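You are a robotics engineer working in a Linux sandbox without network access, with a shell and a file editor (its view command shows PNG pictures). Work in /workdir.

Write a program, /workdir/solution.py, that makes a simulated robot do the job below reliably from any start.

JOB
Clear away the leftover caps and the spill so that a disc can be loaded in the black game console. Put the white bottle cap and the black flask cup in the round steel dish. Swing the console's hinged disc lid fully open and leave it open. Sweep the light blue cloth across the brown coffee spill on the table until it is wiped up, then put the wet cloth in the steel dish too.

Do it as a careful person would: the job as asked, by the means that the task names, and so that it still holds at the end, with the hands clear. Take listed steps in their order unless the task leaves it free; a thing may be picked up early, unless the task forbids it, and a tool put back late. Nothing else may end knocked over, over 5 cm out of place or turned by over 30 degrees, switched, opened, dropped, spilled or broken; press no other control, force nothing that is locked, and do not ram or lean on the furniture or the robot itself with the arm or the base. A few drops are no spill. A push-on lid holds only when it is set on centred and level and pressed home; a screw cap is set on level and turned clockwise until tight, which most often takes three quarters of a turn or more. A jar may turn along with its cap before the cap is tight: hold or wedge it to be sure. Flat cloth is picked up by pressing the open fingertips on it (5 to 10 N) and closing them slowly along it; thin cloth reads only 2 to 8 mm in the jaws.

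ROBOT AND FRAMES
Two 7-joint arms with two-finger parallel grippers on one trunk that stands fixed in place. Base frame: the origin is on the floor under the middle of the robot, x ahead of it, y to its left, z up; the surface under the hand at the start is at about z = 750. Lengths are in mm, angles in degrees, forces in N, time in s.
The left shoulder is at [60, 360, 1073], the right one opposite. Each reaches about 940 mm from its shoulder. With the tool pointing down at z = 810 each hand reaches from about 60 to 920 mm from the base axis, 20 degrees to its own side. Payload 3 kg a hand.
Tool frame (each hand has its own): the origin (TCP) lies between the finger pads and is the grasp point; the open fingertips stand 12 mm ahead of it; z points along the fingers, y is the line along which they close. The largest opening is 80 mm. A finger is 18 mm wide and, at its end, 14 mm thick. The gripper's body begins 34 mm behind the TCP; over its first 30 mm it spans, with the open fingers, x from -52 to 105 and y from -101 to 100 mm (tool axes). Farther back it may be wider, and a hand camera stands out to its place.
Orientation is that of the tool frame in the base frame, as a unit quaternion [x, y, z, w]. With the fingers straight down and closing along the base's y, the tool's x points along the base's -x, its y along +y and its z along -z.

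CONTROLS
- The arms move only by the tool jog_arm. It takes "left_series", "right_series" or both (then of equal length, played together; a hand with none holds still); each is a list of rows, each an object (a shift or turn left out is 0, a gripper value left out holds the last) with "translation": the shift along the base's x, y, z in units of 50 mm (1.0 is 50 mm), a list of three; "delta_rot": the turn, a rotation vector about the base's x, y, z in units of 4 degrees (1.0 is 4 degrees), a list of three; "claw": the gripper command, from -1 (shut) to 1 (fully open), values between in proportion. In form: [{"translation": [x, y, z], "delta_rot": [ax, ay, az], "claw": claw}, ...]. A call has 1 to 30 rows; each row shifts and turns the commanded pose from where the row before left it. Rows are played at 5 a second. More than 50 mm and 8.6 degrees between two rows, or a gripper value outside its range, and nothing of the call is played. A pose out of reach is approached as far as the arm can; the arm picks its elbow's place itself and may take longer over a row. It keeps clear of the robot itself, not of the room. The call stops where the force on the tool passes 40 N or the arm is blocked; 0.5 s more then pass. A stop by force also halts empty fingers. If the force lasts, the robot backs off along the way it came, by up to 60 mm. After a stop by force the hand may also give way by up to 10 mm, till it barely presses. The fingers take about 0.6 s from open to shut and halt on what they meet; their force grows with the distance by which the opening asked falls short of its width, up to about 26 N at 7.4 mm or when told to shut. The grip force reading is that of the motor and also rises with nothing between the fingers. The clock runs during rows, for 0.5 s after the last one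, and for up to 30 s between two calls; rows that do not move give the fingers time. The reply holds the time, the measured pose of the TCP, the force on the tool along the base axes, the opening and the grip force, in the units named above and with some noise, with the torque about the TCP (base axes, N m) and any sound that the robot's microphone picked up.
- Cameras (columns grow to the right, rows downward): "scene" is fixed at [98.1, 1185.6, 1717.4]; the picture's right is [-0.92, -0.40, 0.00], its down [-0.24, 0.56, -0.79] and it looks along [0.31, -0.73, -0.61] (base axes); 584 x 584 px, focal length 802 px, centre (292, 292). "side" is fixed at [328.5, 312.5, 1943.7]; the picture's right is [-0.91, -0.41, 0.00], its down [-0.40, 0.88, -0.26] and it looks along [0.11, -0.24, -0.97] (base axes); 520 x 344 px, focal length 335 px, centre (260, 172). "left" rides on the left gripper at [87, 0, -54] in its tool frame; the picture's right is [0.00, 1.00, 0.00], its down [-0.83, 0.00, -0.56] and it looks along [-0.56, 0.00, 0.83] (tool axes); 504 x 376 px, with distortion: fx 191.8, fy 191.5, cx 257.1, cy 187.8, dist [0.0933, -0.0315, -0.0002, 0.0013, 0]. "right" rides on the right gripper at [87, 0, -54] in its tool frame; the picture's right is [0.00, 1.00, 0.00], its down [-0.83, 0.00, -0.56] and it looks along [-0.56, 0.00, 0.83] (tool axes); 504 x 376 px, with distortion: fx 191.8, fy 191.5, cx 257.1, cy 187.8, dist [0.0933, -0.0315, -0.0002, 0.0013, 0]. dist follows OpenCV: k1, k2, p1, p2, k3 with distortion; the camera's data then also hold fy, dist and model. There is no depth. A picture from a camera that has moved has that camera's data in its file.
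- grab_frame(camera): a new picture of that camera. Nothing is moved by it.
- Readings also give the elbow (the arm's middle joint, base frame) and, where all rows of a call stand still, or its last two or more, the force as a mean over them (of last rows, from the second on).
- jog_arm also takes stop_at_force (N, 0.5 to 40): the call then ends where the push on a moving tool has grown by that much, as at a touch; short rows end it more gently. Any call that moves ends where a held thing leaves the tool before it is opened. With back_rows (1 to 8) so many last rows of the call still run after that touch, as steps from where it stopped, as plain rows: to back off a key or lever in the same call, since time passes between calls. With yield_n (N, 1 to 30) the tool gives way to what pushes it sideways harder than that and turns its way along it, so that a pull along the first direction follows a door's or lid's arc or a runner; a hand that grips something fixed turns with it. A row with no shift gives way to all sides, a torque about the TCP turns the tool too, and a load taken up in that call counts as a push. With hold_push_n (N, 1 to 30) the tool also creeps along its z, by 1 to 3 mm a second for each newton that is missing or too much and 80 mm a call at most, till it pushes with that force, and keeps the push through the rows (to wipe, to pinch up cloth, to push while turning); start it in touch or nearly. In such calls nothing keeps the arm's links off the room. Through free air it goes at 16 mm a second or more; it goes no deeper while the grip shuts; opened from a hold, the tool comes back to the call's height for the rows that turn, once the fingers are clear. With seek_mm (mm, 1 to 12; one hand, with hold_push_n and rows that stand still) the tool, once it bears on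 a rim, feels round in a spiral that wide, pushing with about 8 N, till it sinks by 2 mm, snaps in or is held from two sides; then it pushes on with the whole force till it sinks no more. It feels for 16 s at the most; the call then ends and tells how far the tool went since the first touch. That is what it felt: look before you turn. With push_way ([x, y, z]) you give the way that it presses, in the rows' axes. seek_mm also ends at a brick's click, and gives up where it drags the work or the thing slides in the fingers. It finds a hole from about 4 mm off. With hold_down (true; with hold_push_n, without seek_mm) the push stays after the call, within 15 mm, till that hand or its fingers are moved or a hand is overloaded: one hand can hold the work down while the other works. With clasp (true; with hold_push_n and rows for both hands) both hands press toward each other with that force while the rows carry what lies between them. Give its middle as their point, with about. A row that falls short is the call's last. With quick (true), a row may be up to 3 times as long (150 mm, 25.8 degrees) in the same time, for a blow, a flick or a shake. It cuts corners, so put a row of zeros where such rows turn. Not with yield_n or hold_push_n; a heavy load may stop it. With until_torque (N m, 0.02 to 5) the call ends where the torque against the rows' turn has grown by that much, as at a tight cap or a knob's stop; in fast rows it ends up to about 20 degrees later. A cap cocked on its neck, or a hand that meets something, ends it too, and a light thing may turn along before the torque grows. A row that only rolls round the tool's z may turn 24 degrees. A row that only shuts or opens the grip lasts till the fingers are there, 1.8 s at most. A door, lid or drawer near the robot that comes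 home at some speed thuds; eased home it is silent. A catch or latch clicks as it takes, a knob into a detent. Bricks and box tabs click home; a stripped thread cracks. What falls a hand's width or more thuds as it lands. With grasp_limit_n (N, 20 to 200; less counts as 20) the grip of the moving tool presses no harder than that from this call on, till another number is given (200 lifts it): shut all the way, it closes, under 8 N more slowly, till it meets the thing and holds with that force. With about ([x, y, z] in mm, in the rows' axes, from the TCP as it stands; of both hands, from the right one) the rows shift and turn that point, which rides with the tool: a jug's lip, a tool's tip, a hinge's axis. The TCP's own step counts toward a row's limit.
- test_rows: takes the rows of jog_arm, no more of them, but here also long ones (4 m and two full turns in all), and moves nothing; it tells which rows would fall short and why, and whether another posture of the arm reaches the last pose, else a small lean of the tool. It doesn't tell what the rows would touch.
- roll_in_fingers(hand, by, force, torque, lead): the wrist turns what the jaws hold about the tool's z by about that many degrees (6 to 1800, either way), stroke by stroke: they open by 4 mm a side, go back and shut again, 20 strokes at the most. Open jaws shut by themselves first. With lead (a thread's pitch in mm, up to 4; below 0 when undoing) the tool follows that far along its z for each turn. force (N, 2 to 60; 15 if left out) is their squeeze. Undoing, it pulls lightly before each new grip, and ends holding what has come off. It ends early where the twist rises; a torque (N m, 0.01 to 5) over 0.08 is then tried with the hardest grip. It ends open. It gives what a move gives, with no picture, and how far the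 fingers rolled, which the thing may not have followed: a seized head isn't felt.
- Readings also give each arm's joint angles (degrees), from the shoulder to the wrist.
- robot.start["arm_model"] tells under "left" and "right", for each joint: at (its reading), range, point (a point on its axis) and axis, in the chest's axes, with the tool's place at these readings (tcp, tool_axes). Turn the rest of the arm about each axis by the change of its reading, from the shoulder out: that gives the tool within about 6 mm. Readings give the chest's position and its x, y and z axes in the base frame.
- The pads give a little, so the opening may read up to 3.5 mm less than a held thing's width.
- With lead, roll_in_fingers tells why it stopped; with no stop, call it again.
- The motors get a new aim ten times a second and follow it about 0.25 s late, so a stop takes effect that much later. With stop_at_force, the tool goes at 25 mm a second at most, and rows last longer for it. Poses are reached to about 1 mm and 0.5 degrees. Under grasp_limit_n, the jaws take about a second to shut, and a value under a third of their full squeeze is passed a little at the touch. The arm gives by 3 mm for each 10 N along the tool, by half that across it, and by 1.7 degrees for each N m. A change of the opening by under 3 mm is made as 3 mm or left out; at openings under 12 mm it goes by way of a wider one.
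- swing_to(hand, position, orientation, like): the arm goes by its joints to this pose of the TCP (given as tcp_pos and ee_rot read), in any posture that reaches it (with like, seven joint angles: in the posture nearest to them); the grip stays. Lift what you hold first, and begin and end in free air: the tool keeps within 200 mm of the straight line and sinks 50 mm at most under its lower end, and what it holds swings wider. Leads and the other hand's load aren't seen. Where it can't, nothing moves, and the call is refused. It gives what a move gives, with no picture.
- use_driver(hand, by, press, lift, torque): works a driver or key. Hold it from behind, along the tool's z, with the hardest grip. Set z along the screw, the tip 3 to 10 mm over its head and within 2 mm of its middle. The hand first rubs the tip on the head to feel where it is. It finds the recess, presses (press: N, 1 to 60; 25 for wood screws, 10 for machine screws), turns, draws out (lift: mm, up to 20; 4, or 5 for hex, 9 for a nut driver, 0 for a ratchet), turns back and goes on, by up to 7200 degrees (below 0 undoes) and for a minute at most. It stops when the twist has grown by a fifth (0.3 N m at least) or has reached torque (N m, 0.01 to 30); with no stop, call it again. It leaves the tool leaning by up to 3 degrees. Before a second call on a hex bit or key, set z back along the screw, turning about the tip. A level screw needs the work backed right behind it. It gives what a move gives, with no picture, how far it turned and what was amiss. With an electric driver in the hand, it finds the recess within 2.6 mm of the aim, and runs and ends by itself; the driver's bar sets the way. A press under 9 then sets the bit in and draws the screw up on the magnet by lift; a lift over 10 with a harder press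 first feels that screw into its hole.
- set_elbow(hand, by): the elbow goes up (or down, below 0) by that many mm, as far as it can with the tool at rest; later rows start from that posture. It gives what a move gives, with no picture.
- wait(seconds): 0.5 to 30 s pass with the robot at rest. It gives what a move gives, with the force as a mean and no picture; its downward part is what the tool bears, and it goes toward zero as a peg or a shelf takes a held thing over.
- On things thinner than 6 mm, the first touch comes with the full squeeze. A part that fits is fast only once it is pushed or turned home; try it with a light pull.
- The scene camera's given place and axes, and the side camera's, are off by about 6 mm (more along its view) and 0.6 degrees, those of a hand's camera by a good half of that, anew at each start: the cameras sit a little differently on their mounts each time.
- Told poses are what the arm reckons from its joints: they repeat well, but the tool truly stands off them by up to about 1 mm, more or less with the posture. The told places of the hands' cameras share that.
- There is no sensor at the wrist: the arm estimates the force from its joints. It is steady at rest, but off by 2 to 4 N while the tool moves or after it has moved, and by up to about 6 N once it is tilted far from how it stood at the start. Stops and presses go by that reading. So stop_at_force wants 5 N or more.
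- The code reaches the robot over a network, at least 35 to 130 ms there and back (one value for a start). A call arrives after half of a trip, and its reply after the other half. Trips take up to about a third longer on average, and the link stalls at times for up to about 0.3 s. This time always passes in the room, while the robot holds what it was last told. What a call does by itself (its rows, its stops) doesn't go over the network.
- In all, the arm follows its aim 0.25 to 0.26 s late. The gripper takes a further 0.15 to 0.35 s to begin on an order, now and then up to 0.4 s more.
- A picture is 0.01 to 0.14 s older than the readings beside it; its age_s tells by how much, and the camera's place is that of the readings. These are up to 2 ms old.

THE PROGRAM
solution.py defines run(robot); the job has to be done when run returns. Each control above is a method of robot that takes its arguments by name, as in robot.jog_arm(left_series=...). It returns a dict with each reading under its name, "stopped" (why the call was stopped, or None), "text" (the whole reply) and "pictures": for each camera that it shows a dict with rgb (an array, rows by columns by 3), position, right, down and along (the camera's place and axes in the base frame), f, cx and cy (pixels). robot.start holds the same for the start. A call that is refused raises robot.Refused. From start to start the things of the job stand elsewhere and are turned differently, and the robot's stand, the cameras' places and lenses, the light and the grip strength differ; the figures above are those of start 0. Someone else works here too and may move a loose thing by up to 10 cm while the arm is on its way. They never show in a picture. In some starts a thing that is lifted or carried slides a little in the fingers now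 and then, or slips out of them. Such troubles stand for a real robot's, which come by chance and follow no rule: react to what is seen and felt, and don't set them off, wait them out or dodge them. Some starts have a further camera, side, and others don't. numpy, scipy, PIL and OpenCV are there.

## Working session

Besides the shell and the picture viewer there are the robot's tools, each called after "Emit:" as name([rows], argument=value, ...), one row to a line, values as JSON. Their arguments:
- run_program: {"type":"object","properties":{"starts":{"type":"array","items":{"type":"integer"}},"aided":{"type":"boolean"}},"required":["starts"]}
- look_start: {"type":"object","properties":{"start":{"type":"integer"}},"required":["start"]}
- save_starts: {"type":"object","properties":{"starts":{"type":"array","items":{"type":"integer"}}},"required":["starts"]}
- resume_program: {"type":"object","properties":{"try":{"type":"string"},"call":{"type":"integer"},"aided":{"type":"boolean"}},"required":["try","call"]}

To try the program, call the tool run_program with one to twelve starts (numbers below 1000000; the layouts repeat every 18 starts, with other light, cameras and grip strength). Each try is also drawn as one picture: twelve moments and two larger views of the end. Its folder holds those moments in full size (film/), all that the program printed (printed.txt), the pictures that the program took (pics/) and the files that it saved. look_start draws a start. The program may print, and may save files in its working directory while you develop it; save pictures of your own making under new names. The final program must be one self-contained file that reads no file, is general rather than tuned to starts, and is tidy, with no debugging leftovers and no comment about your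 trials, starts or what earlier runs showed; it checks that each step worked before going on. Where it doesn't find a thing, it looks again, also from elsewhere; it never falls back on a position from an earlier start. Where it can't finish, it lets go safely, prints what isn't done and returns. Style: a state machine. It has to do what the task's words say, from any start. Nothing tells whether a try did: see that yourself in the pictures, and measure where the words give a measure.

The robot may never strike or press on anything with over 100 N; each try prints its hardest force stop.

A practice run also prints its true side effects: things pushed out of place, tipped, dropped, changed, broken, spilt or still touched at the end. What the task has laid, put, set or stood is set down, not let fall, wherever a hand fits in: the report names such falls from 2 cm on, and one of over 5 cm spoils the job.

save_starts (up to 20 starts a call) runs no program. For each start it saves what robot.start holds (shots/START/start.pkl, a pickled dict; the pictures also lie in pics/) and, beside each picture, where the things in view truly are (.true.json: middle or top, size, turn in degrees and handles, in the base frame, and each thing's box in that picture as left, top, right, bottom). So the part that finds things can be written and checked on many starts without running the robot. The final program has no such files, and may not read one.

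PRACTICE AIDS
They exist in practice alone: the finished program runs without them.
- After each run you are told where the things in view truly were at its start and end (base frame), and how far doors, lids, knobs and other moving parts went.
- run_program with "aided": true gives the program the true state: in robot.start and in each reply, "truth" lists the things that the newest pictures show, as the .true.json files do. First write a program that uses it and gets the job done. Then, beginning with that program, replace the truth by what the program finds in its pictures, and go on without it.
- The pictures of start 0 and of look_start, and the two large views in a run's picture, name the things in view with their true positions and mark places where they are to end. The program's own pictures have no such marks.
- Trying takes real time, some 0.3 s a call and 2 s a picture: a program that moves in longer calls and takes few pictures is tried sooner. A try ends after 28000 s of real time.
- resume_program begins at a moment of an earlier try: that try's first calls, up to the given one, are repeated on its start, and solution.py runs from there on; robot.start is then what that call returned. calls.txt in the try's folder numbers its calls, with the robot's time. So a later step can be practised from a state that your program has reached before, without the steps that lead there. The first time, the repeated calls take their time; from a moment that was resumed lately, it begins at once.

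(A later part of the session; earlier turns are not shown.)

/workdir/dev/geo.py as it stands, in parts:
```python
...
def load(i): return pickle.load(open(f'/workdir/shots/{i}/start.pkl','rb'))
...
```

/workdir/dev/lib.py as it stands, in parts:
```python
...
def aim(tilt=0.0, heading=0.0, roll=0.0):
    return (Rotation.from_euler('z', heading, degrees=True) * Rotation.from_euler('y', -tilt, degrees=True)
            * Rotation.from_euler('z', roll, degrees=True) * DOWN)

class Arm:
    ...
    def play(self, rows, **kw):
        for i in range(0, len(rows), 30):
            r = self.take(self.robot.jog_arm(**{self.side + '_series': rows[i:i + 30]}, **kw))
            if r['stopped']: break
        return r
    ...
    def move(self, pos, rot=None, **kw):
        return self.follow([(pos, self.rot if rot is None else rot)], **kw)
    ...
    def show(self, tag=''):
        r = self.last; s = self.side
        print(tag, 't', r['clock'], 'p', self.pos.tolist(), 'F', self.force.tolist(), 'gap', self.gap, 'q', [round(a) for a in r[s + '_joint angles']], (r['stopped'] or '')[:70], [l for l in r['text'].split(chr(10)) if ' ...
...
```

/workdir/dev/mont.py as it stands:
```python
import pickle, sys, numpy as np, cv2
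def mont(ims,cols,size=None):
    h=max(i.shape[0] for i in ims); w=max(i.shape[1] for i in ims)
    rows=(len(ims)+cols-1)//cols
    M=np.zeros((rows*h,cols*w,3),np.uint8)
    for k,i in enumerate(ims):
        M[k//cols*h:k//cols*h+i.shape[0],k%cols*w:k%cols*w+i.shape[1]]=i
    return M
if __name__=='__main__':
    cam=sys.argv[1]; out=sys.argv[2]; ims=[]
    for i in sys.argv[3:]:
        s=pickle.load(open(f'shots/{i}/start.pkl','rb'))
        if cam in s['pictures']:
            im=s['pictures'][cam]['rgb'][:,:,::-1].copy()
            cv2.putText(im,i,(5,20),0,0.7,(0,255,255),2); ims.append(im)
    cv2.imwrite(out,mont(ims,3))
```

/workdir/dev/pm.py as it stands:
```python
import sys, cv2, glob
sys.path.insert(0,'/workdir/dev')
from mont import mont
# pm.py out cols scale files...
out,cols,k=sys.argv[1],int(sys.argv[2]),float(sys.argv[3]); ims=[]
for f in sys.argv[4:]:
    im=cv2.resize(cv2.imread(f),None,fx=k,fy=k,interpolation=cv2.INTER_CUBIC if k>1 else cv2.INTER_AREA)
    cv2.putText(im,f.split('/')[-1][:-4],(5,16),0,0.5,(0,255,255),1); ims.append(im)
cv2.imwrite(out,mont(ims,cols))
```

Emit:
run_program(starts=[21,22,23,24], aided=true)

```text
start 21: the program ran to its end; ended at 171 s after 96 calls; force stops 0; side effects: none; picture: runs/015_start21/film.png
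truly, at the start (base frame, mm): bottle cap middle [750.0, 170.0, 819.0], turned -90.0 degrees; steel parts dish middle [323.0, 59.0, 771.0], turned -123.0 degrees; flask cup middle [820.0, 220.0, 844.0], turned -90.0 degrees; disc lid middle [796.0, 203.0, 809.0], turned to -0.0 degrees (shut 0.0, open 100.0); microfibre cloth middle [350.0, 428.0, 753.0], its own corners [[254.0, 511.0, 754.0], [266.0, 333.0, 753.0], [445.0, 345.0, 755.0], [434.0, 524.0, 753.0]], 100% lying open; small glass dish middle [575.0, -145.0, 767.0], turned -90.0 degrees; console power button middle [722.0, 66.0, 807.0], slid to -0.0 (shut 0.0, open 2.0); power strip switch middle [772.0, -75.0, 783.0], turned to 12.0 degrees (shut -12.0, open 12.0); console power plug middle [657.0, 52.0, 779.0], turned -90.0 degrees; console power cord middle [692.0, -4.0, 763.0]; alcohol bottle middle [511.0, -301.0, 846.0], turned -70.0 degrees; console mains plug middle [825.0, -68.0, 785.0], turned -90.0 degrees; hook pick middle [545.0, -55.0, 758.0], turned 1.0 degrees; wooden toothpick middle [515.0, -102.0, 751.0], turned 13.0 degrees; cotton bud middle [520.0, -8.0, 752.0], turned 17.0 degrees; cotton bud middle [796.0, -172.0, 754.0], turned 2.0 degrees
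truly, at the end (base frame, mm): bottle cap middle [364.0, 81.0, 773.0], turned -84.0 degrees; steel parts dish middle [323.0, 60.0, 771.0], turned -124.0 degrees; flask cup middle [301.0, 72.0, 797.0], turned -147.0 degrees; disc lid middle [890.0, 203.0, 890.0], turned to 100.0 degrees (shut 0.0, open 100.0); microfibre cloth middle [371.0, 66.0, 796.0], its own corners [[335.0, 93.0, 775.0], [340.0, 18.0, 767.0], [370.0, 11.0, 788.0], [404.0, 21.0, 755.0]], 29% lying open; alcohol bottle middle [511.0, -301.0, 846.0], turned -70.0 degrees; pocket torch middle [495.0, 135.0, 760.0], turned -90.0 degrees; console video plug middle [565.0, 247.0, 755.0], turned -140.0 degrees
truly, parts that move: disc lid turns from 0 (shut) to 100 (open) degrees: -0 at the start, -0 to 100 on the way, 100 at the end; console power button slides from 0 (shut) to 2 (open) mm: -0 at the start, -0 to -0 on the way, -0 at the end; power strip switch turns from -12 (shut) to 12 (open) degrees: 12 at the start, 12 to 12 on the way, 12 at the end; monitor screen turns from -3 (shut) to 12 (open) degrees: -0 at the start, -0 to -0 on the way, -0 at the end; torch button slides from 0 (shut) to 2 (open) mm: -0 at the start, -0 to -0 on the way, -0 at the end; monitor power button slides from 0 (shut) to 2 (open) mm: -0 at the start, -0 to -0 on the way, -0 at the end; disc spindle turns from 0 (shut) to 360 (open) degrees: 0 at the start, 0 to 0 on the way, 0 at the end; right thumb stick turns from 0 (shut) to 20 (open) degrees: 0 at the start, 0 to 0 on the way, 0 at the end
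    dish cotton bud [796.0, -172.0, 754.0] -> [520.0, -8.0, 752.0] 0
cap shut 16.6 [751.0, 169.0, 827.0] 28.4 
cap up 17.8 [737.0, 167.0, 885.0] 28.4 
cap over 20.8 [342.0, 37.0, 890.0] 28.4 
    dish cap held bottle cap [750.0, 170.0, 819.0] -> [340.0, 37.0, 883.0] 12
cap set 24.7 [365.0, 67.0, 783.0] 28.4 stopped in row 4 (left hand): the force on the tool changed by as much as was asked; the c
    dish cap bottle cap [340.0, 37.0, 883.0] -> [362.0, 66.0, 773.0] 0
cup in 38.8 [819.0, 219.0, 857.0] 79.5 
cup shut 40.5 [819.0, 219.0, 857.0] 73.3 
cup up 41.7 [801.0, 220.0, 896.0] 73.3 
cup over 45.6 [381.0, -8.0, 930.0] 73.3 
    dish cup held flask cup [820.0, 220.0, 844.0] -> [378.0, -4.0, 918.0] 25
cup set 50.1 [306.0, 79.0, 811.0] 73.3 stopped in row 4 (left hand): the force on the tool changed by as much as was asked; the c
    dish cup flask cup [378.0, -4.0, 918.0] -> [307.0, 78.0, 797.0] 0
tab touch 63.3 [710.0, 203.0, 819.0] 71.9 stopped in row 9 (left hand): the force on the tool changed by as much as was asked; the c
tab shut 65.8 [710.0, 203.0, 819.0] 49.8 
lid 65 71.5 [807.0, 203.0, 966.0] 49.8 
lid pushed 84.4 [882.0, 203.0, 947.0] 0.0 stopped in row 12 (left hand): the force on the tool changed by as much as was asked; the 
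lid 100.0
   gap 8.2 [350.3 427.3 765.6]
wipe 111.5 [395.0, 203.0, 766.0] 8.2 
wipe back 115.1 [395.0, 416.0, 766.0] 8.2 
    cloth laid microfibre cloth [350.0, 428.0, 753.0] -> [393.0, 416.0, 754.0] None
   gap 6.6 [448.9 356.5 765.4]
cloth up 140.3 [448.0, 357.0, 1028.0] 6.6 
    cloth held microfibre cloth [393.0, 416.0, 754.0] -> [430.0, 384.0, 945.0] None
    dish cloth held microfibre cloth [430.0, 384.0, 945.0] -> [425.0, -48.0, 946.0] None
cloth set 159.1 [348.0, 32.0, 800.0] 6.3 
    dish all bottle cap [362.0, 66.0, 773.0] -> [364.0, 81.0, 773.0] 0
    dish all flask cup [307.0, 78.0, 797.0] -> [301.0, 72.0, 797.0] 0
    dish all microfibre cloth [425.0, -48.0, 946.0] -> [371.0, 66.0, 796.0] None
outside 9.3
end mid (27, 40, 796) top 831.0 corners r/z [(35, 775), (46, 767), (68, 788), (90, 755)] open 0.29 cup (-24, -9, 797) dish [323.0, 60.0]

start 22: the program ran to its end; ended at 139 s after 105 calls; force stops 0; side effects: bud was pushed out of place; pick was pushed out of place; flask/cap was dropped, not set down; flask cup was let fall 11 cm into its place; picture: runs/015_start22/film.png
truly, at the start (base frame, mm): bottle cap middle [750.0, 120.0, 819.0], turned -90.0 degrees; steel parts dish middle [290.0, -217.0, 771.0], turned 156.0 degrees; flask cup middle [820.0, 170.0, 844.0], turned -90.0 degrees; disc lid middle [796.0, 153.0, 809.0], turned to -0.0 degrees (shut 0.0, open 100.0); microfibre cloth middle [350.0, 378.0, 753.0], its own corners [[254.0, 461.0, 754.0], [266.0, 283.0, 753.0], [445.0, 295.0, 755.0], [434.0, 474.0, 753.0]], 100% lying open; hook pick middle [545.0, -105.0, 758.0], turned 1.0 degrees; alcohol bottle middle [582.0, -292.0, 846.0], turned -156.0 degrees; cotton bud middle [520.0, -58.0, 752.0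], turned 17.0 degrees; wooden toothpick middle [515.0, -152.0, 751.0], turned 13.0 degrees; small glass dish middle [575.0, -195.0, 767.0], turned -90.0 degrees; console power plug middle [657.0, 2.0, 779.0], turned -90.0 degrees
truly, at the end (base frame, mm): bottle cap middle [474.0, 82.0, 765.0], turned -104.0 degrees; steel parts dish middle [290.0, -217.0, 771.0], turned 156.0 degrees; flask cup middle [489.0, -176.0, 784.0], turned 106.0 degrees; disc lid middle [889.0, 153.0, 890.0], turned to 100.0 degrees (shut 0.0, open 100.0); microfibre cloth middle [388.0, -43.0, 765.0], its own corners [[381.0, 62.0, 755.0], [344.0, -81.0, 753.0], [385.0, -138.0, 753.0], [445.0, -92.0, 752.0]], 43% lying open; alcohol bottle middle [582.0, -292.0, 846.0], turned -156.0 degrees; console video plug middle [565.0, 197.0, 755.0], turned -140.0 degrees; pocket torch middle [495.0, 85.0, 760.0], turned -90.0 degrees; small glass dish middle [575.0, -195.0, 767.0], turned -90.0 degrees; cotton bud middle [503.0, -8.0, 752.0], turned -80.0 degrees
truly, parts that move: disc lid turns from 0 (shut) to 100 (open) degrees: -0 at the start, -0 to 100 on the way, 100 at the end; console power button slides from 0 (shut) to 2 (open) mm: -0 at the start, -0 to -0 on the way, -0 at the end; torch button slides from 0 (shut) to 2 (open) mm: -0 at the start, -0 to -0 on the way, -0 at the end; power strip switch turns from -12 (shut) to 12 (open) degrees: 12 at the start, 12 to 12 on the way, 12 at the end; monitor power button slides from 0 (shut) to 2 (open) mm: -0 at the start, -0 to -0 on the way, -0 at the end; disc spindle turns from 0 (shut) to 360 (open) degrees: -0 at the start, -0 to -0 on the way, -0 at the end; right thumb stick turns from 0 (shut) to 20 (open) degrees: 0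 at the start, 0 to 0 on the way, 0 at the end; right stick dome turns from 0 (shut) to 20 (open) degrees: 0 at the start, 0 to 0 on the way, 0 at the end
cap shut 11.6 [750.0, 120.0, 826.0] 28.8 
cap up 13.1 [738.0, 117.0, 885.0] 28.8 
cap over 15.7 [497.0, -83.0, 888.0] 28.8 
    dish cap held bottle cap [750.0, 120.0, 819.0] -> [497.0, -83.0, 881.0] 7
cap set 19.8 [496.0, -83.0, 888.0] 28.8 
    dish cap bottle cap [497.0, -83.0, 881.0] -> [474.0, 82.0, 765.0] 90
    dish cap cotton bud [520.0, -58.0, 752.0] -> [503.0, -8.0, 752.0] 0
cup in 29.9 [820.0, 171.0, 857.0] 79.7 
cup shut 31.4 [820.0, 170.0, 857.0] 73.3 
cup up 32.8 [799.0, 170.0, 898.0] 73.3 
cup over 36.4 [512.0, -116.0, 917.0] 73.3 
    dish cup held flask cup [820.0, 170.0, 844.0] -> [510.0, -113.0, 904.0] 15
cup set 40.5 [511.0, -116.0, 916.0] 73.3 
    dish cup flask cup [510.0, -113.0, 904.0] -> [487.0, -176.0, 784.0] 2
    dish cup wooden toothpick [515.0, -152.0, 751.0] -> [530.0, -176.0, 751.0] 64
    dish cup hook pick [545.0, -105.0, 758.0] -> [642.0, -113.0, 760.0] 117
tab touch 49.6 [710.0, 153.0, 818.0] 72.0 stopped in row 8 (left hand): the force on the tool changed by as much as was asked; the c
tab shut 52.1 [710.0, 153.0, 819.0] 49.9 
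lid 65 57.7 [806.0, 154.0, 966.0] 49.9 
lid pushed 67.9 [882.0, 152.0, 947.0] 0.0 stopped in row 12 (left hand): the force on the tool changed by as much as was asked; the 
lid 100.0
   gap 10.2 [349.9 378.6 765.8]
wipe 95.1 [395.0, 152.0, 766.0] 9.9 
wipe back 98.7 [394.0, 366.0, 766.0] 9.9 
    cloth laid microfibre cloth [350.0, 378.0, 753.0] -> [392.0, 366.0, 754.0] None
   gap 4.8 [447.9 307.9 765.8]
cloth up 120.6 [448.0, 308.0, 1029.0] 4.5 
    cloth held microfibre cloth [392.0, 366.0, 754.0] -> [430.0, 327.0, 939.0] None
    dish cloth held microfibre cloth [430.0, 327.0, 939.0] -> [387.0, -21.0, 939.0] None
cloth set 133.2 [400.0, -46.0, 1028.0] 4.5 
    dish all microfibre cloth [387.0, -21.0, 939.0] -> [388.0, -43.0, 765.0] None
outside 1.0
end mid (-125, 155, 765) top 798.0 corners r/z [(293, 755), (146, 753), (123, 753), (199, 752)] open 0.43 cup (36, 200, 784) dish [290.0, -217.0]

start 23: the program ran to its end; ended at 153 s after 96 calls; force stops 0; side effects: none; picture: runs/015_start23/film.png
truly, at the start (base frame, mm): bottle cap middle [750.0, 170.0, 819.0], turned -90.0 degrees; steel parts dish middle [296.0, 84.0, 771.0], turned 89.0 degrees; flask cup middle [820.0, 220.0, 844.0], turned -90.0 degrees; disc lid middle [796.0, 203.0, 809.0], turned to -0.0 degrees (shut 0.0, open 100.0); microfibre cloth middle [350.0, 428.0, 753.0], its own corners [[254.0, 511.0, 754.0], [266.0, 333.0, 753.0], [445.0, 345.0, 755.0], [434.0, 524.0, 753.0]], 100% lying open; alcohol bottle middle [595.0, -267.0, 846.0], turned -156.0 degrees; hook pick middle [545.0, -55.0, 758.0], turned 1.0 degrees
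truly, at the end (base frame, mm): bottle cap middle [341.0, 95.0, 773.0], turned -91.0 degrees; steel parts dish middle [295.0, 85.0, 771.0], turned 89.0 degrees; flask cup middle [275.0, 101.0, 797.0], turned -140.0 degrees; disc lid middle [890.0, 203.0, 890.0], turned to 100.0 degrees (shut 0.0, open 100.0); microfibre cloth middle [314.0, 67.0, 793.0], its own corners [[321.0, 56.0, 768.0], [297.0, 29.0, 767.0], [354.0, 14.0, 791.0], [363.0, 71.0, 795.0]], 26% lying open; torch button middle [495.0, 120.0, 770.0], slid to -0.0 (shut 0.0, open 2.0); pocket torch middle [495.0, 135.0, 760.0], turned -90.0 degrees; cotton bud middle [520.0, -8.0, 752.0], turned 17.0 degrees; hook pick middle [545.0, -55.0, 758.0], turned 1.0 degrees; wooden toothpick middle [515.0, -102.0, 751.0], turned 13.0 degrees; console video plug middle [565.0, 247.0, 755.0], turned -140.0 degrees; console power plug middle [657.0, 52.0, 779.0], turned -90.0 degrees; small glass dish middle [575.0, -145.0, 767.0], turned -90.0 degrees; alcohol bottle middle [595.0, -267.0, 846.0], turned -156.0 degrees; console power button middle [722.0, 66.0, 807.0], slid to -0.0 (shut 0.0, open 2.0); console power cord middle [692.0, -4.0, 763.0]
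truly, parts that move: disc lid turns from 0 (shut) to 100 (open) degrees: -0 at the start, -0 to 100 on the way, 100 at the end; console power button slides from 0 (shut) to 2 (open) mm: -0 at the start, -0 to -0 on the way, -0 at the end; torch button slides from 0 (shut) to 2 (open) mm: -0 at the start, -0 to -0 on the way, -0 at the end; power strip switch turns from -12 (shut) to 12 (open) degrees: 12 at the start, 12 to 12 on the way, 12 at the end; monitor power button slides from 0 (shut) to 2 (open) mm: -0 at the start, -0 to -0 on the way, -0 at the end; disc spindle turns from 0 (shut) to 360 (open) degrees: 0 at the start, 0 to 0 on the way, 0 at the end; right thumb stick turns from 0 (shut) to 20 (open) degrees: 0 at the start, 0 to 0 on the way, 0 at the end; right stick dome turns from 0 (shut) to 20 (open) degrees: -0 at the start, -0 to -0 on the way, -0 at the end
cap shut 12.1 [750.0, 170.0, 826.0] 28.6 
cap up 13.5 [738.0, 167.0, 885.0] 28.6 
cap over 16.7 [315.0, 62.0, 890.0] 28.6 
    dish cap held bottle cap [750.0, 170.0, 819.0] -> [313.0, 62.0, 883.0] 12
cap set 20.6 [339.0, 92.0, 782.0] 28.6 stopped in row 5 (left hand): the force on the tool changed by as much as was asked; the c
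    dish cap bottle cap [313.0, 62.0, 883.0] -> [337.0, 91.0, 773.0] 0
cup in 33.5 [820.0, 220.0, 856.0] 79.6 
cup shut 35.2 [820.0, 221.0, 857.0] 73.4 
cup up 36.5 [799.0, 220.0, 896.0] 73.4 
cup over 40.5 [354.0, 16.0, 930.0] 73.4 
    dish cup held flask cup [820.0, 220.0, 844.0] -> [350.0, 20.0, 917.0] 25
cup set 45.9 [280.0, 103.0, 811.0] 73.4 stopped in row 4 (left hand): the force on the tool changed by as much as was asked; the c
    dish cup flask cup [350.0, 20.0, 917.0] -> [280.0, 102.0, 797.0] 0
tab touch 59.7 [709.0, 204.0, 818.0] 72.0 stopped in row 7 (left hand): the force on the tool changed by as much as was asked; the c
tab shut 62.2 [709.0, 204.0, 819.0] 49.8 
lid 65 67.8 [807.0, 204.0, 965.0] 49.8 
lid pushed 78.3 [883.0, 202.0, 948.0] 0.0 stopped in row 13 (left hand): the force on the tool changed by as much as was asked; the 
lid 100.0
   gap 8.6 [350.7 428.5 765.7]
wipe 103.4 [394.0, 202.0, 766.0] 8.6 
wipe back 107.0 [395.0, 415.0, 766.0] 8.6 
    cloth laid microfibre cloth [350.0, 428.0, 753.0] -> [394.0, 415.0, 754.0] None
   gap 4.4 [449.4 355.7 765.2]
cloth up 129.5 [448.0, 356.0, 1029.0] 4.4 
    cloth held microfibre cloth [394.0, 415.0, 754.0] -> [427.0, 376.0, 943.0] None
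    dish cloth held microfibre cloth [427.0, 376.0, 943.0] -> [401.0, 61.0, 945.0] None
cloth set 146.9 [321.0, 54.0, 801.0] 4.4 
    dish all microfibre cloth [401.0, 61.0, 945.0] -> [314.0, 67.0, 793.0] None
outside 0.7
end mid (26, 3, 793) top 836.0 corners r/z [(39, 768), (56, 767), (92, 791), (70, 795)] open 0.26 cup (-25, -5, 797) dish [295.0, 85.0]

start 24: the program ran to its end; ended at 140 s after 98 calls; force stops 0; side effects: pick was pushed out of place; bud was pushed out of place; toothpick was pushed out of place; flask/cap was dropped, not set down; flask cup was let fall 12 cm into its place; picture: runs/015_start24/film.png
truly, at the start (base frame, mm): bottle cap middle [800.0, 220.0, 819.0], turned -90.0 degrees; steel parts dish middle [369.0, 34.0, 771.0], turned 51.0 degrees; flask cup middle [870.0, 270.0, 844.0], turned -90.0 degrees; disc lid middle [846.0, 253.0, 809.0], turned to -0.0 degrees (shut 0.0, open 100.0); microfibre cloth middle [400.0, 478.0, 753.0], its own corners [[304.0, 561.0, 754.0], [316.0, 383.0, 753.0], [495.0, 395.0, 755.0], [484.0, 574.0, 753.0]], 100% lying open; console video plug middle [615.0, 297.0, 755.0], turned -140.0 degrees; pocket torch middle [545.0, 185.0, 760.0], turned -90.0 degrees
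truly, at the end (base frame, mm): bottle cap middle [411.0, 43.0, 773.0], turned -88.0 degrees; steel parts dish middle [369.0, 34.0, 771.0], turned 51.0 degrees; flask cup middle [509.0, 61.0, 787.0], turned -88.0 degrees; disc lid middle [940.0, 253.0, 890.0], turned to 100.0 degrees (shut 0.0, open 100.0); microfibre cloth middle [456.0, 19.0, 789.0], its own corners [[393.0, 30.0, 784.0], [424.0, -50.0, 755.0], [521.0, -43.0, 753.0], [530.0, 70.0, 826.0]], 44% lying open; pocket torch middle [545.0, 185.0, 760.0], turned -90.0 degrees; console video plug middle [615.0, 297.0, 755.0], turned -140.0 degrees
truly, parts that move: disc lid turns from 0 (shut) to 100 (open) degrees: -0 at the start, -0 to 100 on the way, 100 at the end; console power button slides from 0 (shut) to 2 (open) mm: -0 at the start, -0 to -0 on the way, -0 at the end; torch button slides from 0 (shut) to 2 (open) mm: -0 at the start, -0 to -0 on the way, -0 at the end; power strip switch turns from -12 (shut) to 12 (open) degrees: 12 at the start, 12 to 12 on the way, 12 at the end; monitor power button slides from 0 (shut) to 2 (open) mm: -0 at the start, -0 to -0 on the way, -0 at the end; disc spindle turns from 0 (shut) to 360 (open) degrees: 0 at the start, 0 to 0 on the way, 0 at the end; right thumb stick turns from 0 (shut) to 20 (open) degrees: 0 at the start, 0 to 0 on the way, 0 at the end; right stick dome turns from 0 (shut) to 20 (open) degrees: -0 at the start, -0 to -0 on the way, -0 at the end
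cap shut 13.6 [800.0, 220.0, 826.0] 28.7 
cap up 14.9 [788.0, 217.0, 885.0] 28.7 
cap over 18.2 [389.0, 13.0, 890.0] 28.7 
    dish cap held bottle cap [800.0, 220.0, 819.0] -> [388.0, 13.0, 883.0] 12
cap set 21.9 [411.0, 44.0, 783.0] 28.7 stopped in row 5 (left hand): the force on the tool changed by as much as was asked; the c
    dish cap bottle cap [388.0, 13.0, 883.0] -> [409.0, 44.0, 773.0] 0
cup in 34.3 [871.0, 270.0, 857.0] 79.6 
cup shut 36.0 [871.0, 270.0, 857.0] 73.5 
cup up 37.3 [850.0, 270.0, 898.0] 73.3 
cup over 41.5 [449.0, -18.0, 928.0] 73.3 
    dish cup held flask cup [870.0, 270.0, 844.0] -> [444.0, -13.0, 916.0] 25
cup set 44.5 [434.0, -6.0, 921.0] 73.3 
    dish cup flask cup [444.0, -13.0, 916.0] -> [509.0, 64.0, 787.0] 90
    dish cup hook pick [595.0, -5.0, 758.0] -> [589.0, 0.0, 758.0] 0
    dish cup wooden toothpick [565.0, -52.0, 751.0] -> [580.0, -90.0, 751.0] 0
    dish cup cotton bud [570.0, 42.0, 752.0] -> [684.0, 166.0, 752.0] 63
tab touch 54.0 [760.0, 253.0, 818.0] 72.0 stopped in row 8 (left hand): the force on the tool changed by as much as was asked; the c
tab shut 56.5 [759.0, 254.0, 820.0] 49.8 
lid 65 62.0 [857.0, 254.0, 965.0] 49.8 
lid pushed 72.5 [933.0, 253.0, 948.0] 0.0 stopped in row 13 (left hand): the force on the tool changed by as much as was asked; the 
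lid 100.0
   gap 10.1 [400.9 477.8 766.4]
wipe 99.6 [444.0, 253.0, 766.0] 8.6 
wipe back 103.2 [445.0, 465.0, 766.0] 8.6 
    cloth laid microfibre cloth [400.0, 478.0, 753.0] -> [443.0, 465.0, 754.0] None
   gap 4.4 [499.3 404.9 766.2]
cloth up 124.1 [499.0, 406.0, 1027.0] 4.4 
    cloth held microfibre cloth [443.0, 465.0, 754.0] -> [479.0, 420.0, 939.0] None
    dish cloth held microfibre cloth [479.0, 420.0, 939.0] -> [475.0, 65.0, 941.0] None
cloth set 134.2 [468.0, 18.0, 1027.0] 4.4 
    dish all microfibre cloth [475.0, 65.0, 941.0] -> [456.0, 19.0, 789.0] None
outside 19.6
end mid (71, 53, 789) top 830.0 corners r/z [(24, 784), (101, 755), (170, 753), (165, 826)] open 0.44 cup (77, 120, 787) dish [369.0, 34.0]
```

```bash
cd /workdir; ls runs/015_start22; sed -n 1,30p runs/015_start22/calls.txt | cut -c1-330; echo; sed -n 28,42p runs/015_start24/calls.txt | cut -c1-330
```

```text
calls.txt
film
film.png
log.pkl
pics
printed.txt
solution.py
1 1.4 s jog_arm
2 2.8 s jog_arm
3 2.9 s grab_frame
4 4.7 s jog_arm
5 4.8 s grab_frame
6 7.0 s jog_arm
7 7.1 s grab_frame
8 8.3 s jog_arm
9 8.4 s grab_frame
10 9.9 s jog_arm
11 11.6 s jog_arm
12 13.1 s jog_arm
13 15.7 s jog_arm
14 15.8 s grab_frame
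15 16.6 s jog_arm
16 17.4 s jog_arm
17 18.2 s jog_arm
18 19.0 s jog_arm
19 19.8 s jog_arm
20 21.0 s jog_arm
21 21.8 s jog_arm
22 23.1 s jog_arm
23 23.2 s grab_frame
24 25.4 s jog_arm
25 25.5 s grab_frame
26 26.9 s jog_arm
27 27.0 s grab_frame
28 28.0 s jog_arm
29 28.1 s grab_frame
30 29.9 s jog_arm

28 34.3 s jog_arm
29 36.0 s jog_arm
30 37.3 s jog_arm
31 41.5 s jog_arm
32 41.5 s grab_frame
33 42.3 s jog_arm
34 43.0 s jog_arm
35 43.8 s jog_arm
36 44.5 s jog_arm
37 45.5 s jog_arm
38 46.2 s jog_arm
39 47.2 s jog_arm
40 47.2 s grab_frame
41 50.1 s jog_arm
42 50.1 s grab_frame
```

View /workdir/runs/015_start22/film.png

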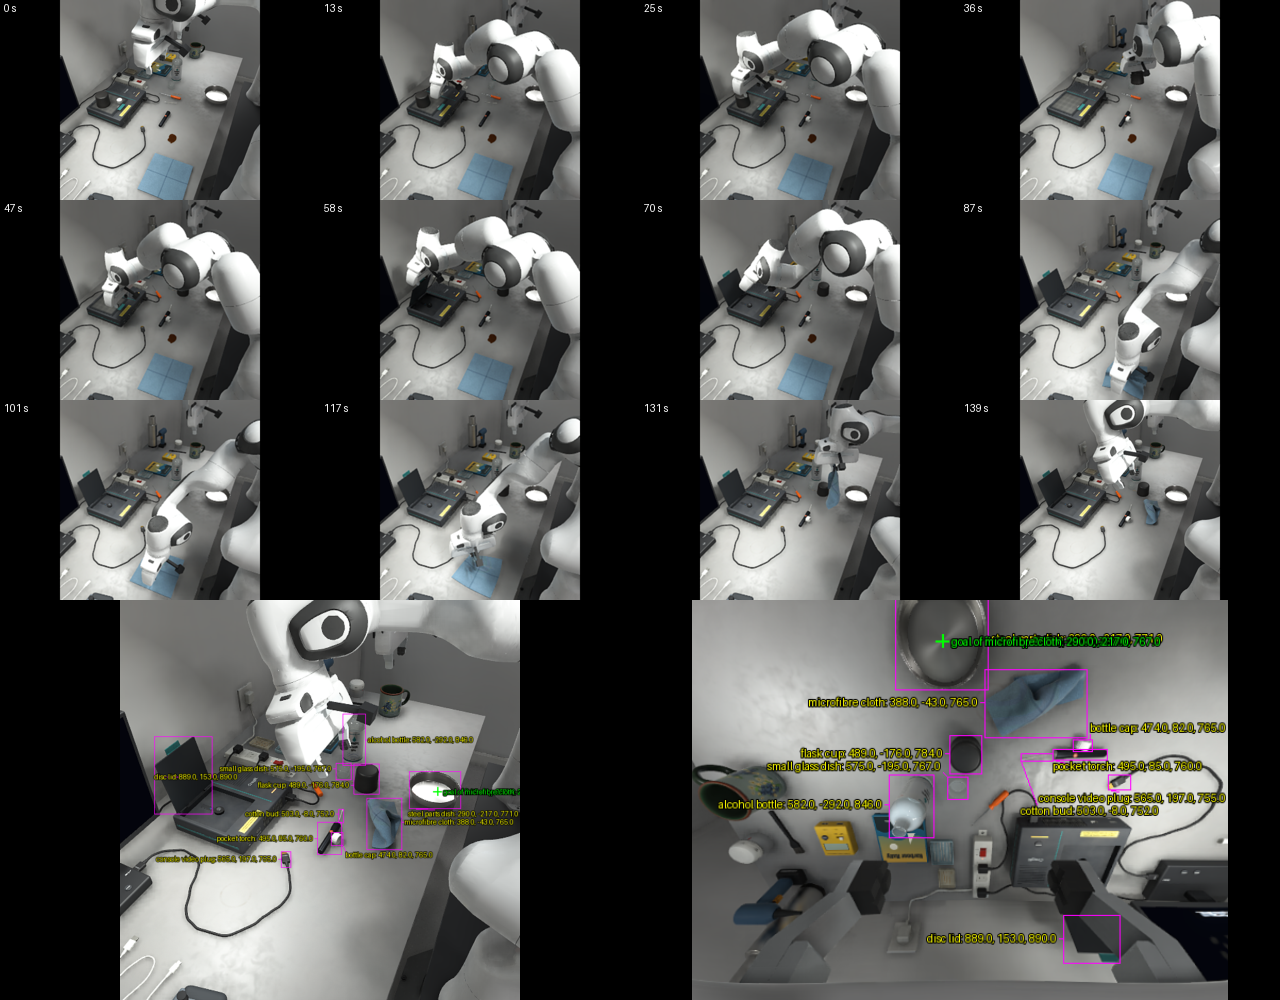

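```bash
cd /workdir; cat > dev/e14.py <<'EOF'
def run(robot):
    L, R = Arm(robot, 'left'), Arm(robot, 'right')
    print(robot.start['text'][:1500]); print(list(robot.start))
    D = np.array([290, -217, 890.]); h = -68
    rows = L.rows([(D, aim(0, h + 60))], 35)
    print(robot.test_rows(left_series=rows)['text'])
    r = L.play(rows); print(r['text'][:900])
    R.move([420, -620, 1150], aim(0, -40)); R.show('right')
    r = L.move(D, aim(0, h + 60)); L.show('left'); print(r['text'][:300])
EOF
cat dev/lib.py dev/clo.py dev/e14.py > solution.py
```

```text
(no output)
```

Emit:
resume_program(try="runs/015_start22", call=13)

```text
start 22: the program ran to its end; ended at 18 s after 4 calls; force stops 0; side effects: alcohol/cap is still touched; picture: runs/016_start22/film.png
truly, at the start (base frame, mm): bottle cap middle [750.0, 120.0, 819.0], turned -90.0 degrees; steel parts dish middle [290.0, -217.0, 771.0], turned 156.0 degrees; flask cup middle [820.0, 170.0, 844.0], turned -90.0 degrees; disc lid middle [796.0, 153.0, 809.0], turned to -0.0 degrees (shut 0.0, open 100.0); microfibre cloth middle [350.0, 378.0, 753.0], its own corners [[254.0, 461.0, 754.0], [266.0, 283.0, 753.0], [445.0, 295.0, 755.0], [434.0, 474.0, 753.0]], 100% lying open; hook pick middle [545.0, -105.0, 758.0], turned 1.0 degrees; alcohol bottle middle [582.0, -292.0, 846.0], turned -156.0 degrees; cotton bud middle [520.0, -58.0, 752.0], turned 17.0 degrees; wooden toothpick middle [515.0, -152.0, 751.0], turned 13.0 degrees; small glass dish middle [575.0, -195.0, 767.0], turned -90.0 degrees; console power plug middle [657.0, 2.0, 779.0], turned -90.0 degrees
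truly, at the end (base frame, mm): bottle cap middle [484.0, -92.0, 881.0], turned -100.0 degrees; steel parts dish middle [290.0, -217.0, 771.0], turned 156.0 degrees; flask cup middle [820.0, 170.0, 844.0], turned -90.0 degrees; disc lid middle [796.0, 153.0, 809.0], turned to -0.0 degrees (shut 0.0, open 100.0); microfibre cloth middle [350.0, 378.0, 753.0], its own corners [[254.0, 461.0, 754.0], [266.0, 283.0, 753.0], [445.0, 295.0, 755.0], [434.0, 474.0, 753.0]], 100% lying open; hook pick middle [545.0, -105.0, 758.0], turned 1.0 degrees; cotton bud middle [520.0, -58.0, 752.0], turned 17.0 degrees; wooden toothpick middle [515.0, -152.0, 751.0], turned 13.0 degrees; small glass dish middle [575.0, -195.0, 767.0], turned -90.0 degrees; pocket torch middle [495.0, 85.0, 760.0], turned -90.0 degrees; console power plug middle [657.0, 2.0, 779.0], turned -90.0 degrees; alcohol bottle middle [582.0, -292.0, 846.0], turned -156.0 degrees; console power cord middle [692.0, -54.0, 763.0]; console power button middle [722.0, 16.0, 807.0], slid to -0.0 (shut 0.0, open 2.0); power strip switch middle [772.0, -125.0, 783.0], turned to 12.0 degrees (shut -12.0, open 12.0); console video plug middle [565.0, 197.0, 755.0], turned -140.0 degrees
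truly, parts that move: disc lid turns from 0 (shut) to 100 (open) degrees: -0 at the start, -0 to -0 on the way, -0 at the end; console power button slides from 0 (shut) to 2 (open) mm: -0 at the start, -0 to -0 on the way, -0 at the end; power strip switch turns from -12 (shut) to 12 (open) degrees: 12 at the start, 12 to 12 on the way, 12 at the end
0.7, 124.2, 2.7, 82.0, 23.4]
right_elbow: [32.0, -374.0, 1397.7]
left joints allow a turn about the tool's z of: [290.0, -70.0]
the right wrist leant on something, up to 8 N
chest position: [0.2, 0.2, 1072.9]
chest axes: [[1.0, 0.0, -0.0001], [0.0, 1.0, -0.0001], [0.0001, 0.0001, 1.0]]
stops so far: 1
['stopped', 'text', 'clock', 'left_tcp_pos', 'left_ee_rot', 'left_force', 'left_moment', 'left_finger_gap', 'left_gripper_force', 'left_joint angles', 'left_elbow', 'left hand out of reach, approached as far as the arm can', 'right_tcp_pos', 'right_ee_rot', 'right_force', 'right_moment', 'right_finger_gap', 'right_gripper_force', 'right_joint angles', 'right_elbow', "left joints allow a turn about the tool's z of", 'the right wrist leant on something, up to 8 N', 'chest position', 'chest axes', 'stops so far', 'pictures', 'arm_model']
left hand would fall short: row 1, 2, 3, 4, 5, 6, 7, 8 (row 1: the arm would meet the other arm; short by 31.0 mm and 1.0 degrees; another posture of the arm reaches the last pose)
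clock: 16.6
left_tcp_pos: [496.9, -82.6, 888.0]
left_ee_rot: [-0.021, 0.999, 0.005, 0.046]
left_force: [-0.7, 0.4, 0.0]
left_moment: [-0.29, -0.31, 0.01]
left_finger_gap: 28.8
left_gripper_force: 28.3
left_joint angles: [37.5, 25.3, 8.8, 113.6, -12.9, 38.8, 57.7]
left_elbow: [218.0, 223.1, 1324.1]
left hand out of reach, approached as far as the arm can: row 1 (row 1: the arm would meet the other arm; short by 31.0 mm and 1.0 degrees)
right_tcp_pos: [445.7, -177.1, 1169.6]
right_ee_rot: [-0.002, 0.998, 0.002, -0.059]
right_force: [0.2, -0.1, -0.3]
right_moment: [0.14, 0.14, 0.0]
right_finger_gap: 80.0
right_gripper_force: 0.1
right_joint angles: [24.8, -20.1, -0.7, 124.2, 2.7, 82.0, 23.4]
right_elbow: [32.0, -374.0, 1397.7]
left joints allow a turn about the tool's z of: [290.0, -70.0]
the right wrist leant on something, up to 6 N
chest position: [0.2, 0.2, 1072.9]
chest axes: [[1.0, 0.0
right t 17.5 p [443.0, -190.4, 1164.5] F [0.9, 0.1, 0.5] gap 80.0 q [24, -21, -1, 126, 2, 82, 23] stopped in row 2 (right hand): the arm was blocked; the commanded pose []
left t 18.3 p [484.2, -91.2, 888.6] F [-0.4, 0.3, -0.2] gap 28.8 q [38, 25, 9, 114, -13, 39, 58]  []
clock: 18.3
left_tcp_pos: [484.2, -91.2, 888.6]
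left_ee_rot: [-0.016, 0.999, 0.004, 0.044]
left_force: [-0.4, 0.3, -0.2]
left_moment: [-0.29, -0.2, -0.05]
left_finger_gap: 28.8
left_gripper_force: 28.1
left_joint angles: [38.4, 24.9, 9.3, 114.2, -12.8, 38.8, 58.4]
left_elbow: [213.9, 221.0, 1324.9]
```

```bash
cd /workdir; cat runs/016_start22/printed.txt | head -24; ls runs/016_start22/film runs/015_start22/film runs/015_start24/film; python3 - <<'EOF'
import sys; sys.path.insert(0,'dev')
from geo import *
for i in (4,6):
    s=load(i)
    for c,p in s['pictures'].items(): print(i,c,np.round(p['position']))
EOF
python3 dev/pm.py view/a.png 2 1 runs/016_start22/film/*end*.png shots/4/pics/000_scene.png shots/6/pics/000_scene.png 2>&1 | tail -1
```

```text
clock: 15.7
left_tcp_pos: [496.8, -82.7, 888.1]
left_ee_rot: [-0.021, 0.999, 0.005, 0.046]
left_force: [-0.9, 0.3, -0.1]
left_moment: [-0.28, -0.32, 0.01]
left_finger_gap: 28.8
left_gripper_force: 27.3
left_joint angles: [37.5, 25.3, 8.9, 113.6, -12.8, 38.8, 57.7]
left_elbow: [218.0, 223.1, 1324.1]
left hand out of reach, approached as far as the arm can: row 10 (row 10: the arm would meet the other arm; short by 21.0 mm and 1.0 degrees)
right_tcp_pos: [445.7, -177.1, 1169.6]
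right_ee_rot: [-0.002, 0.998, 0.002, -0.059]
right_force: [0.3, -0.1, -0.3]
right_moment: [0.13, 0.15, 0.01]
right_finger_gap: 80.0
right_gripper_force: 0.0
right_joint angles: [24.8, -20.1, -0.7, 124.2, 2.7, 82.0, 23.4]
right_elbow: [32.0, -374.0, 1397.7]
left joints allow a turn about the tool's z of: [290.0, -70.0]
the right wrist leant on something, up to 8 N
chest position: [0.2, 0.2, 1072.9]
chest axes: [[1.0, 0.0, -0.0001], [0.0, 1.0, -0.0001], [0.0001, 0.0001, 1.0]]
stops so far: 1
['stopped', 'text', 'clock', 'left_tcp_pos', 'left_ee_rot', 'left_force', 'left_moment', 'left_finger_gap', 'left_gripper_force', 'left_joint angles', 'left_elbow', 'left hand out of reach, approached as far as the arm can', 'right_tcp_pos', 'right_ee_rot', 'right_force', 'right_moment', 'right_finger_gap', 'right_gripper_force', 'right_joint angles', 'right_elbow', "left joints allow a turn about the tool's z of", 'the right wrist leant on something, up to 8 N', 'chest position', 'chest axes', 'stops so far', 'pictures', 'arm_model']
runs/015_start22/film:
00_0s.png
01_13s.png
02_25s.png
03_36s.png
04_47s.png
05_58s.png
06_70s.png
07_87s.png
08_101s.png
09_117s.png
10_131s.png
11_139s.png

runs/015_start24/film:
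00_0s.png
01_12s.png
02_24s.png
03_36s.png
04_47s.png
05_62s.png
06_69s.png
07_80s.png
08_98s.png
09_112s.png
10_128s.png
11_140s.png

runs/016_start22/film:
00_0s.png
01_0s.png
02_7s.png
03_7s.png
04_7s.png
05_13s.png
06_13s.png
07_18s.png
08_18s.png
09_18s.png
10_18s.png
11_18s.png
4 scene [ 884. -381. 1757.]
4 right [ 422. -119. 1182.]
4 left [ 385.  396. 1251.]
4 side [ 341.   62. 1953.]
6 scene [ 953. -476. 1458.]
6 right [ 398.   13. 1234.]
6 left [ 408.  429. 1173.]
6 side [ 589.  148. 1912.]
```

View /workdir/runs/016_start22/film.png

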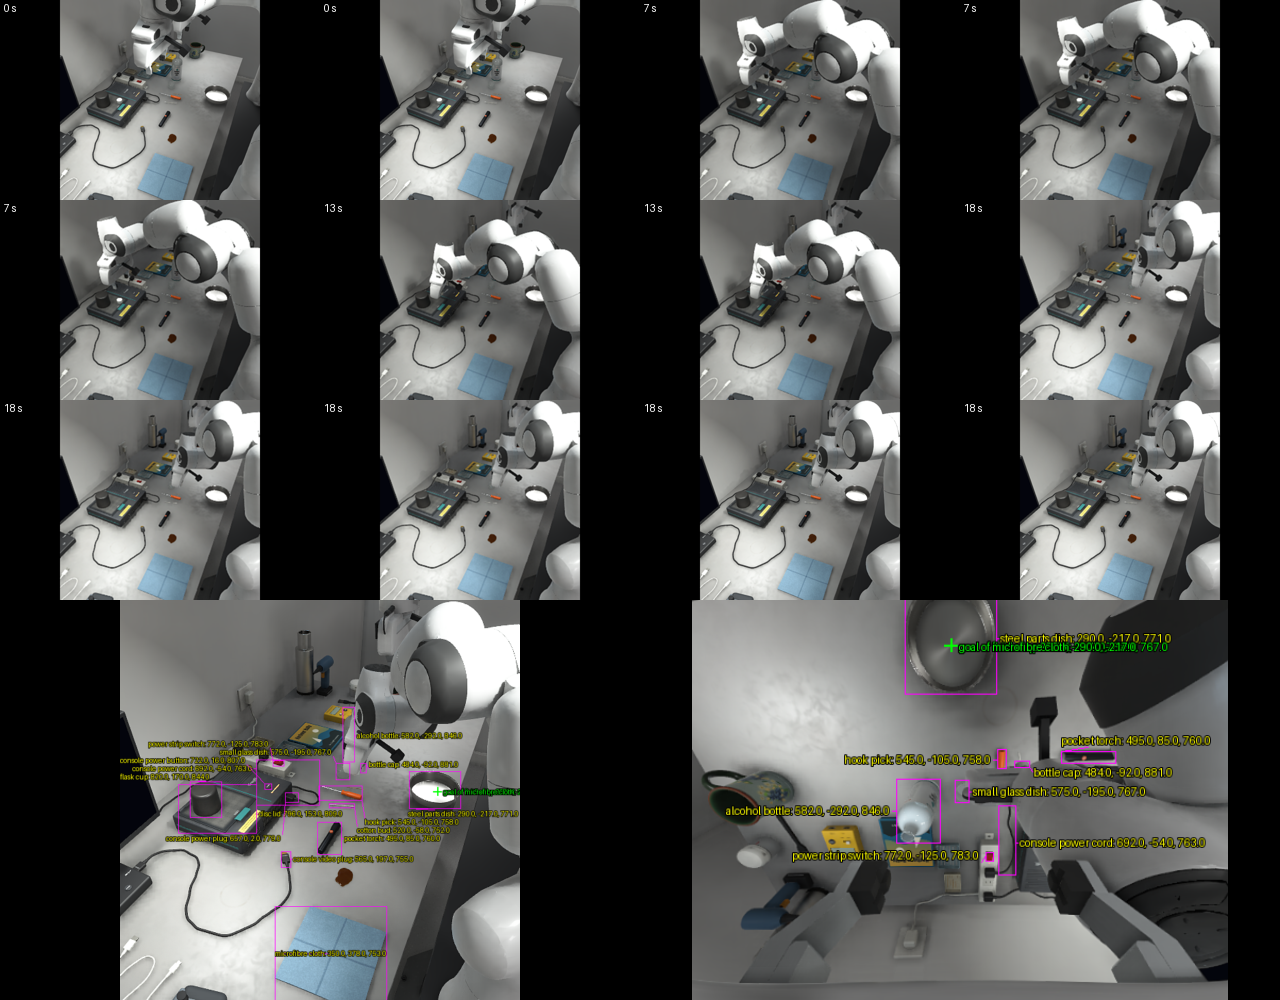

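```bash
cd /workdir; ls shots/*/pics/*side.png | tr '\n' ' '; python3 dev/pm.py view/a.png 3 1 shots/4/pics/000_scene.png shots/6/pics/000_scene.png shots/3/pics/000_scene.png shots/4/pics/000_side.png shots/6/pics/000_side.png shots/0/pics/000_side.png
```

```text
shots/0/pics/000_side.png shots/1/pics/000_side.png shots/10/pics/000_side.png shots/11/pics/000_side.png shots/12/pics/000_side.png shots/13/pics/000_side.png shots/14/pics/000_side.png shots/15/pics/000_side.png shots/16/pics/000_side.png shots/17/pics/000_side.png shots/2/pics/000_side.png shots/3/pics/000_side.png shots/4/pics/000_side.png shots/5/pics/000_side.png shots/6/pics/000_side.png shots/7/pics/000_side.png shots/8/pics/000_side.png shots/9/pics/000_side.png 
```

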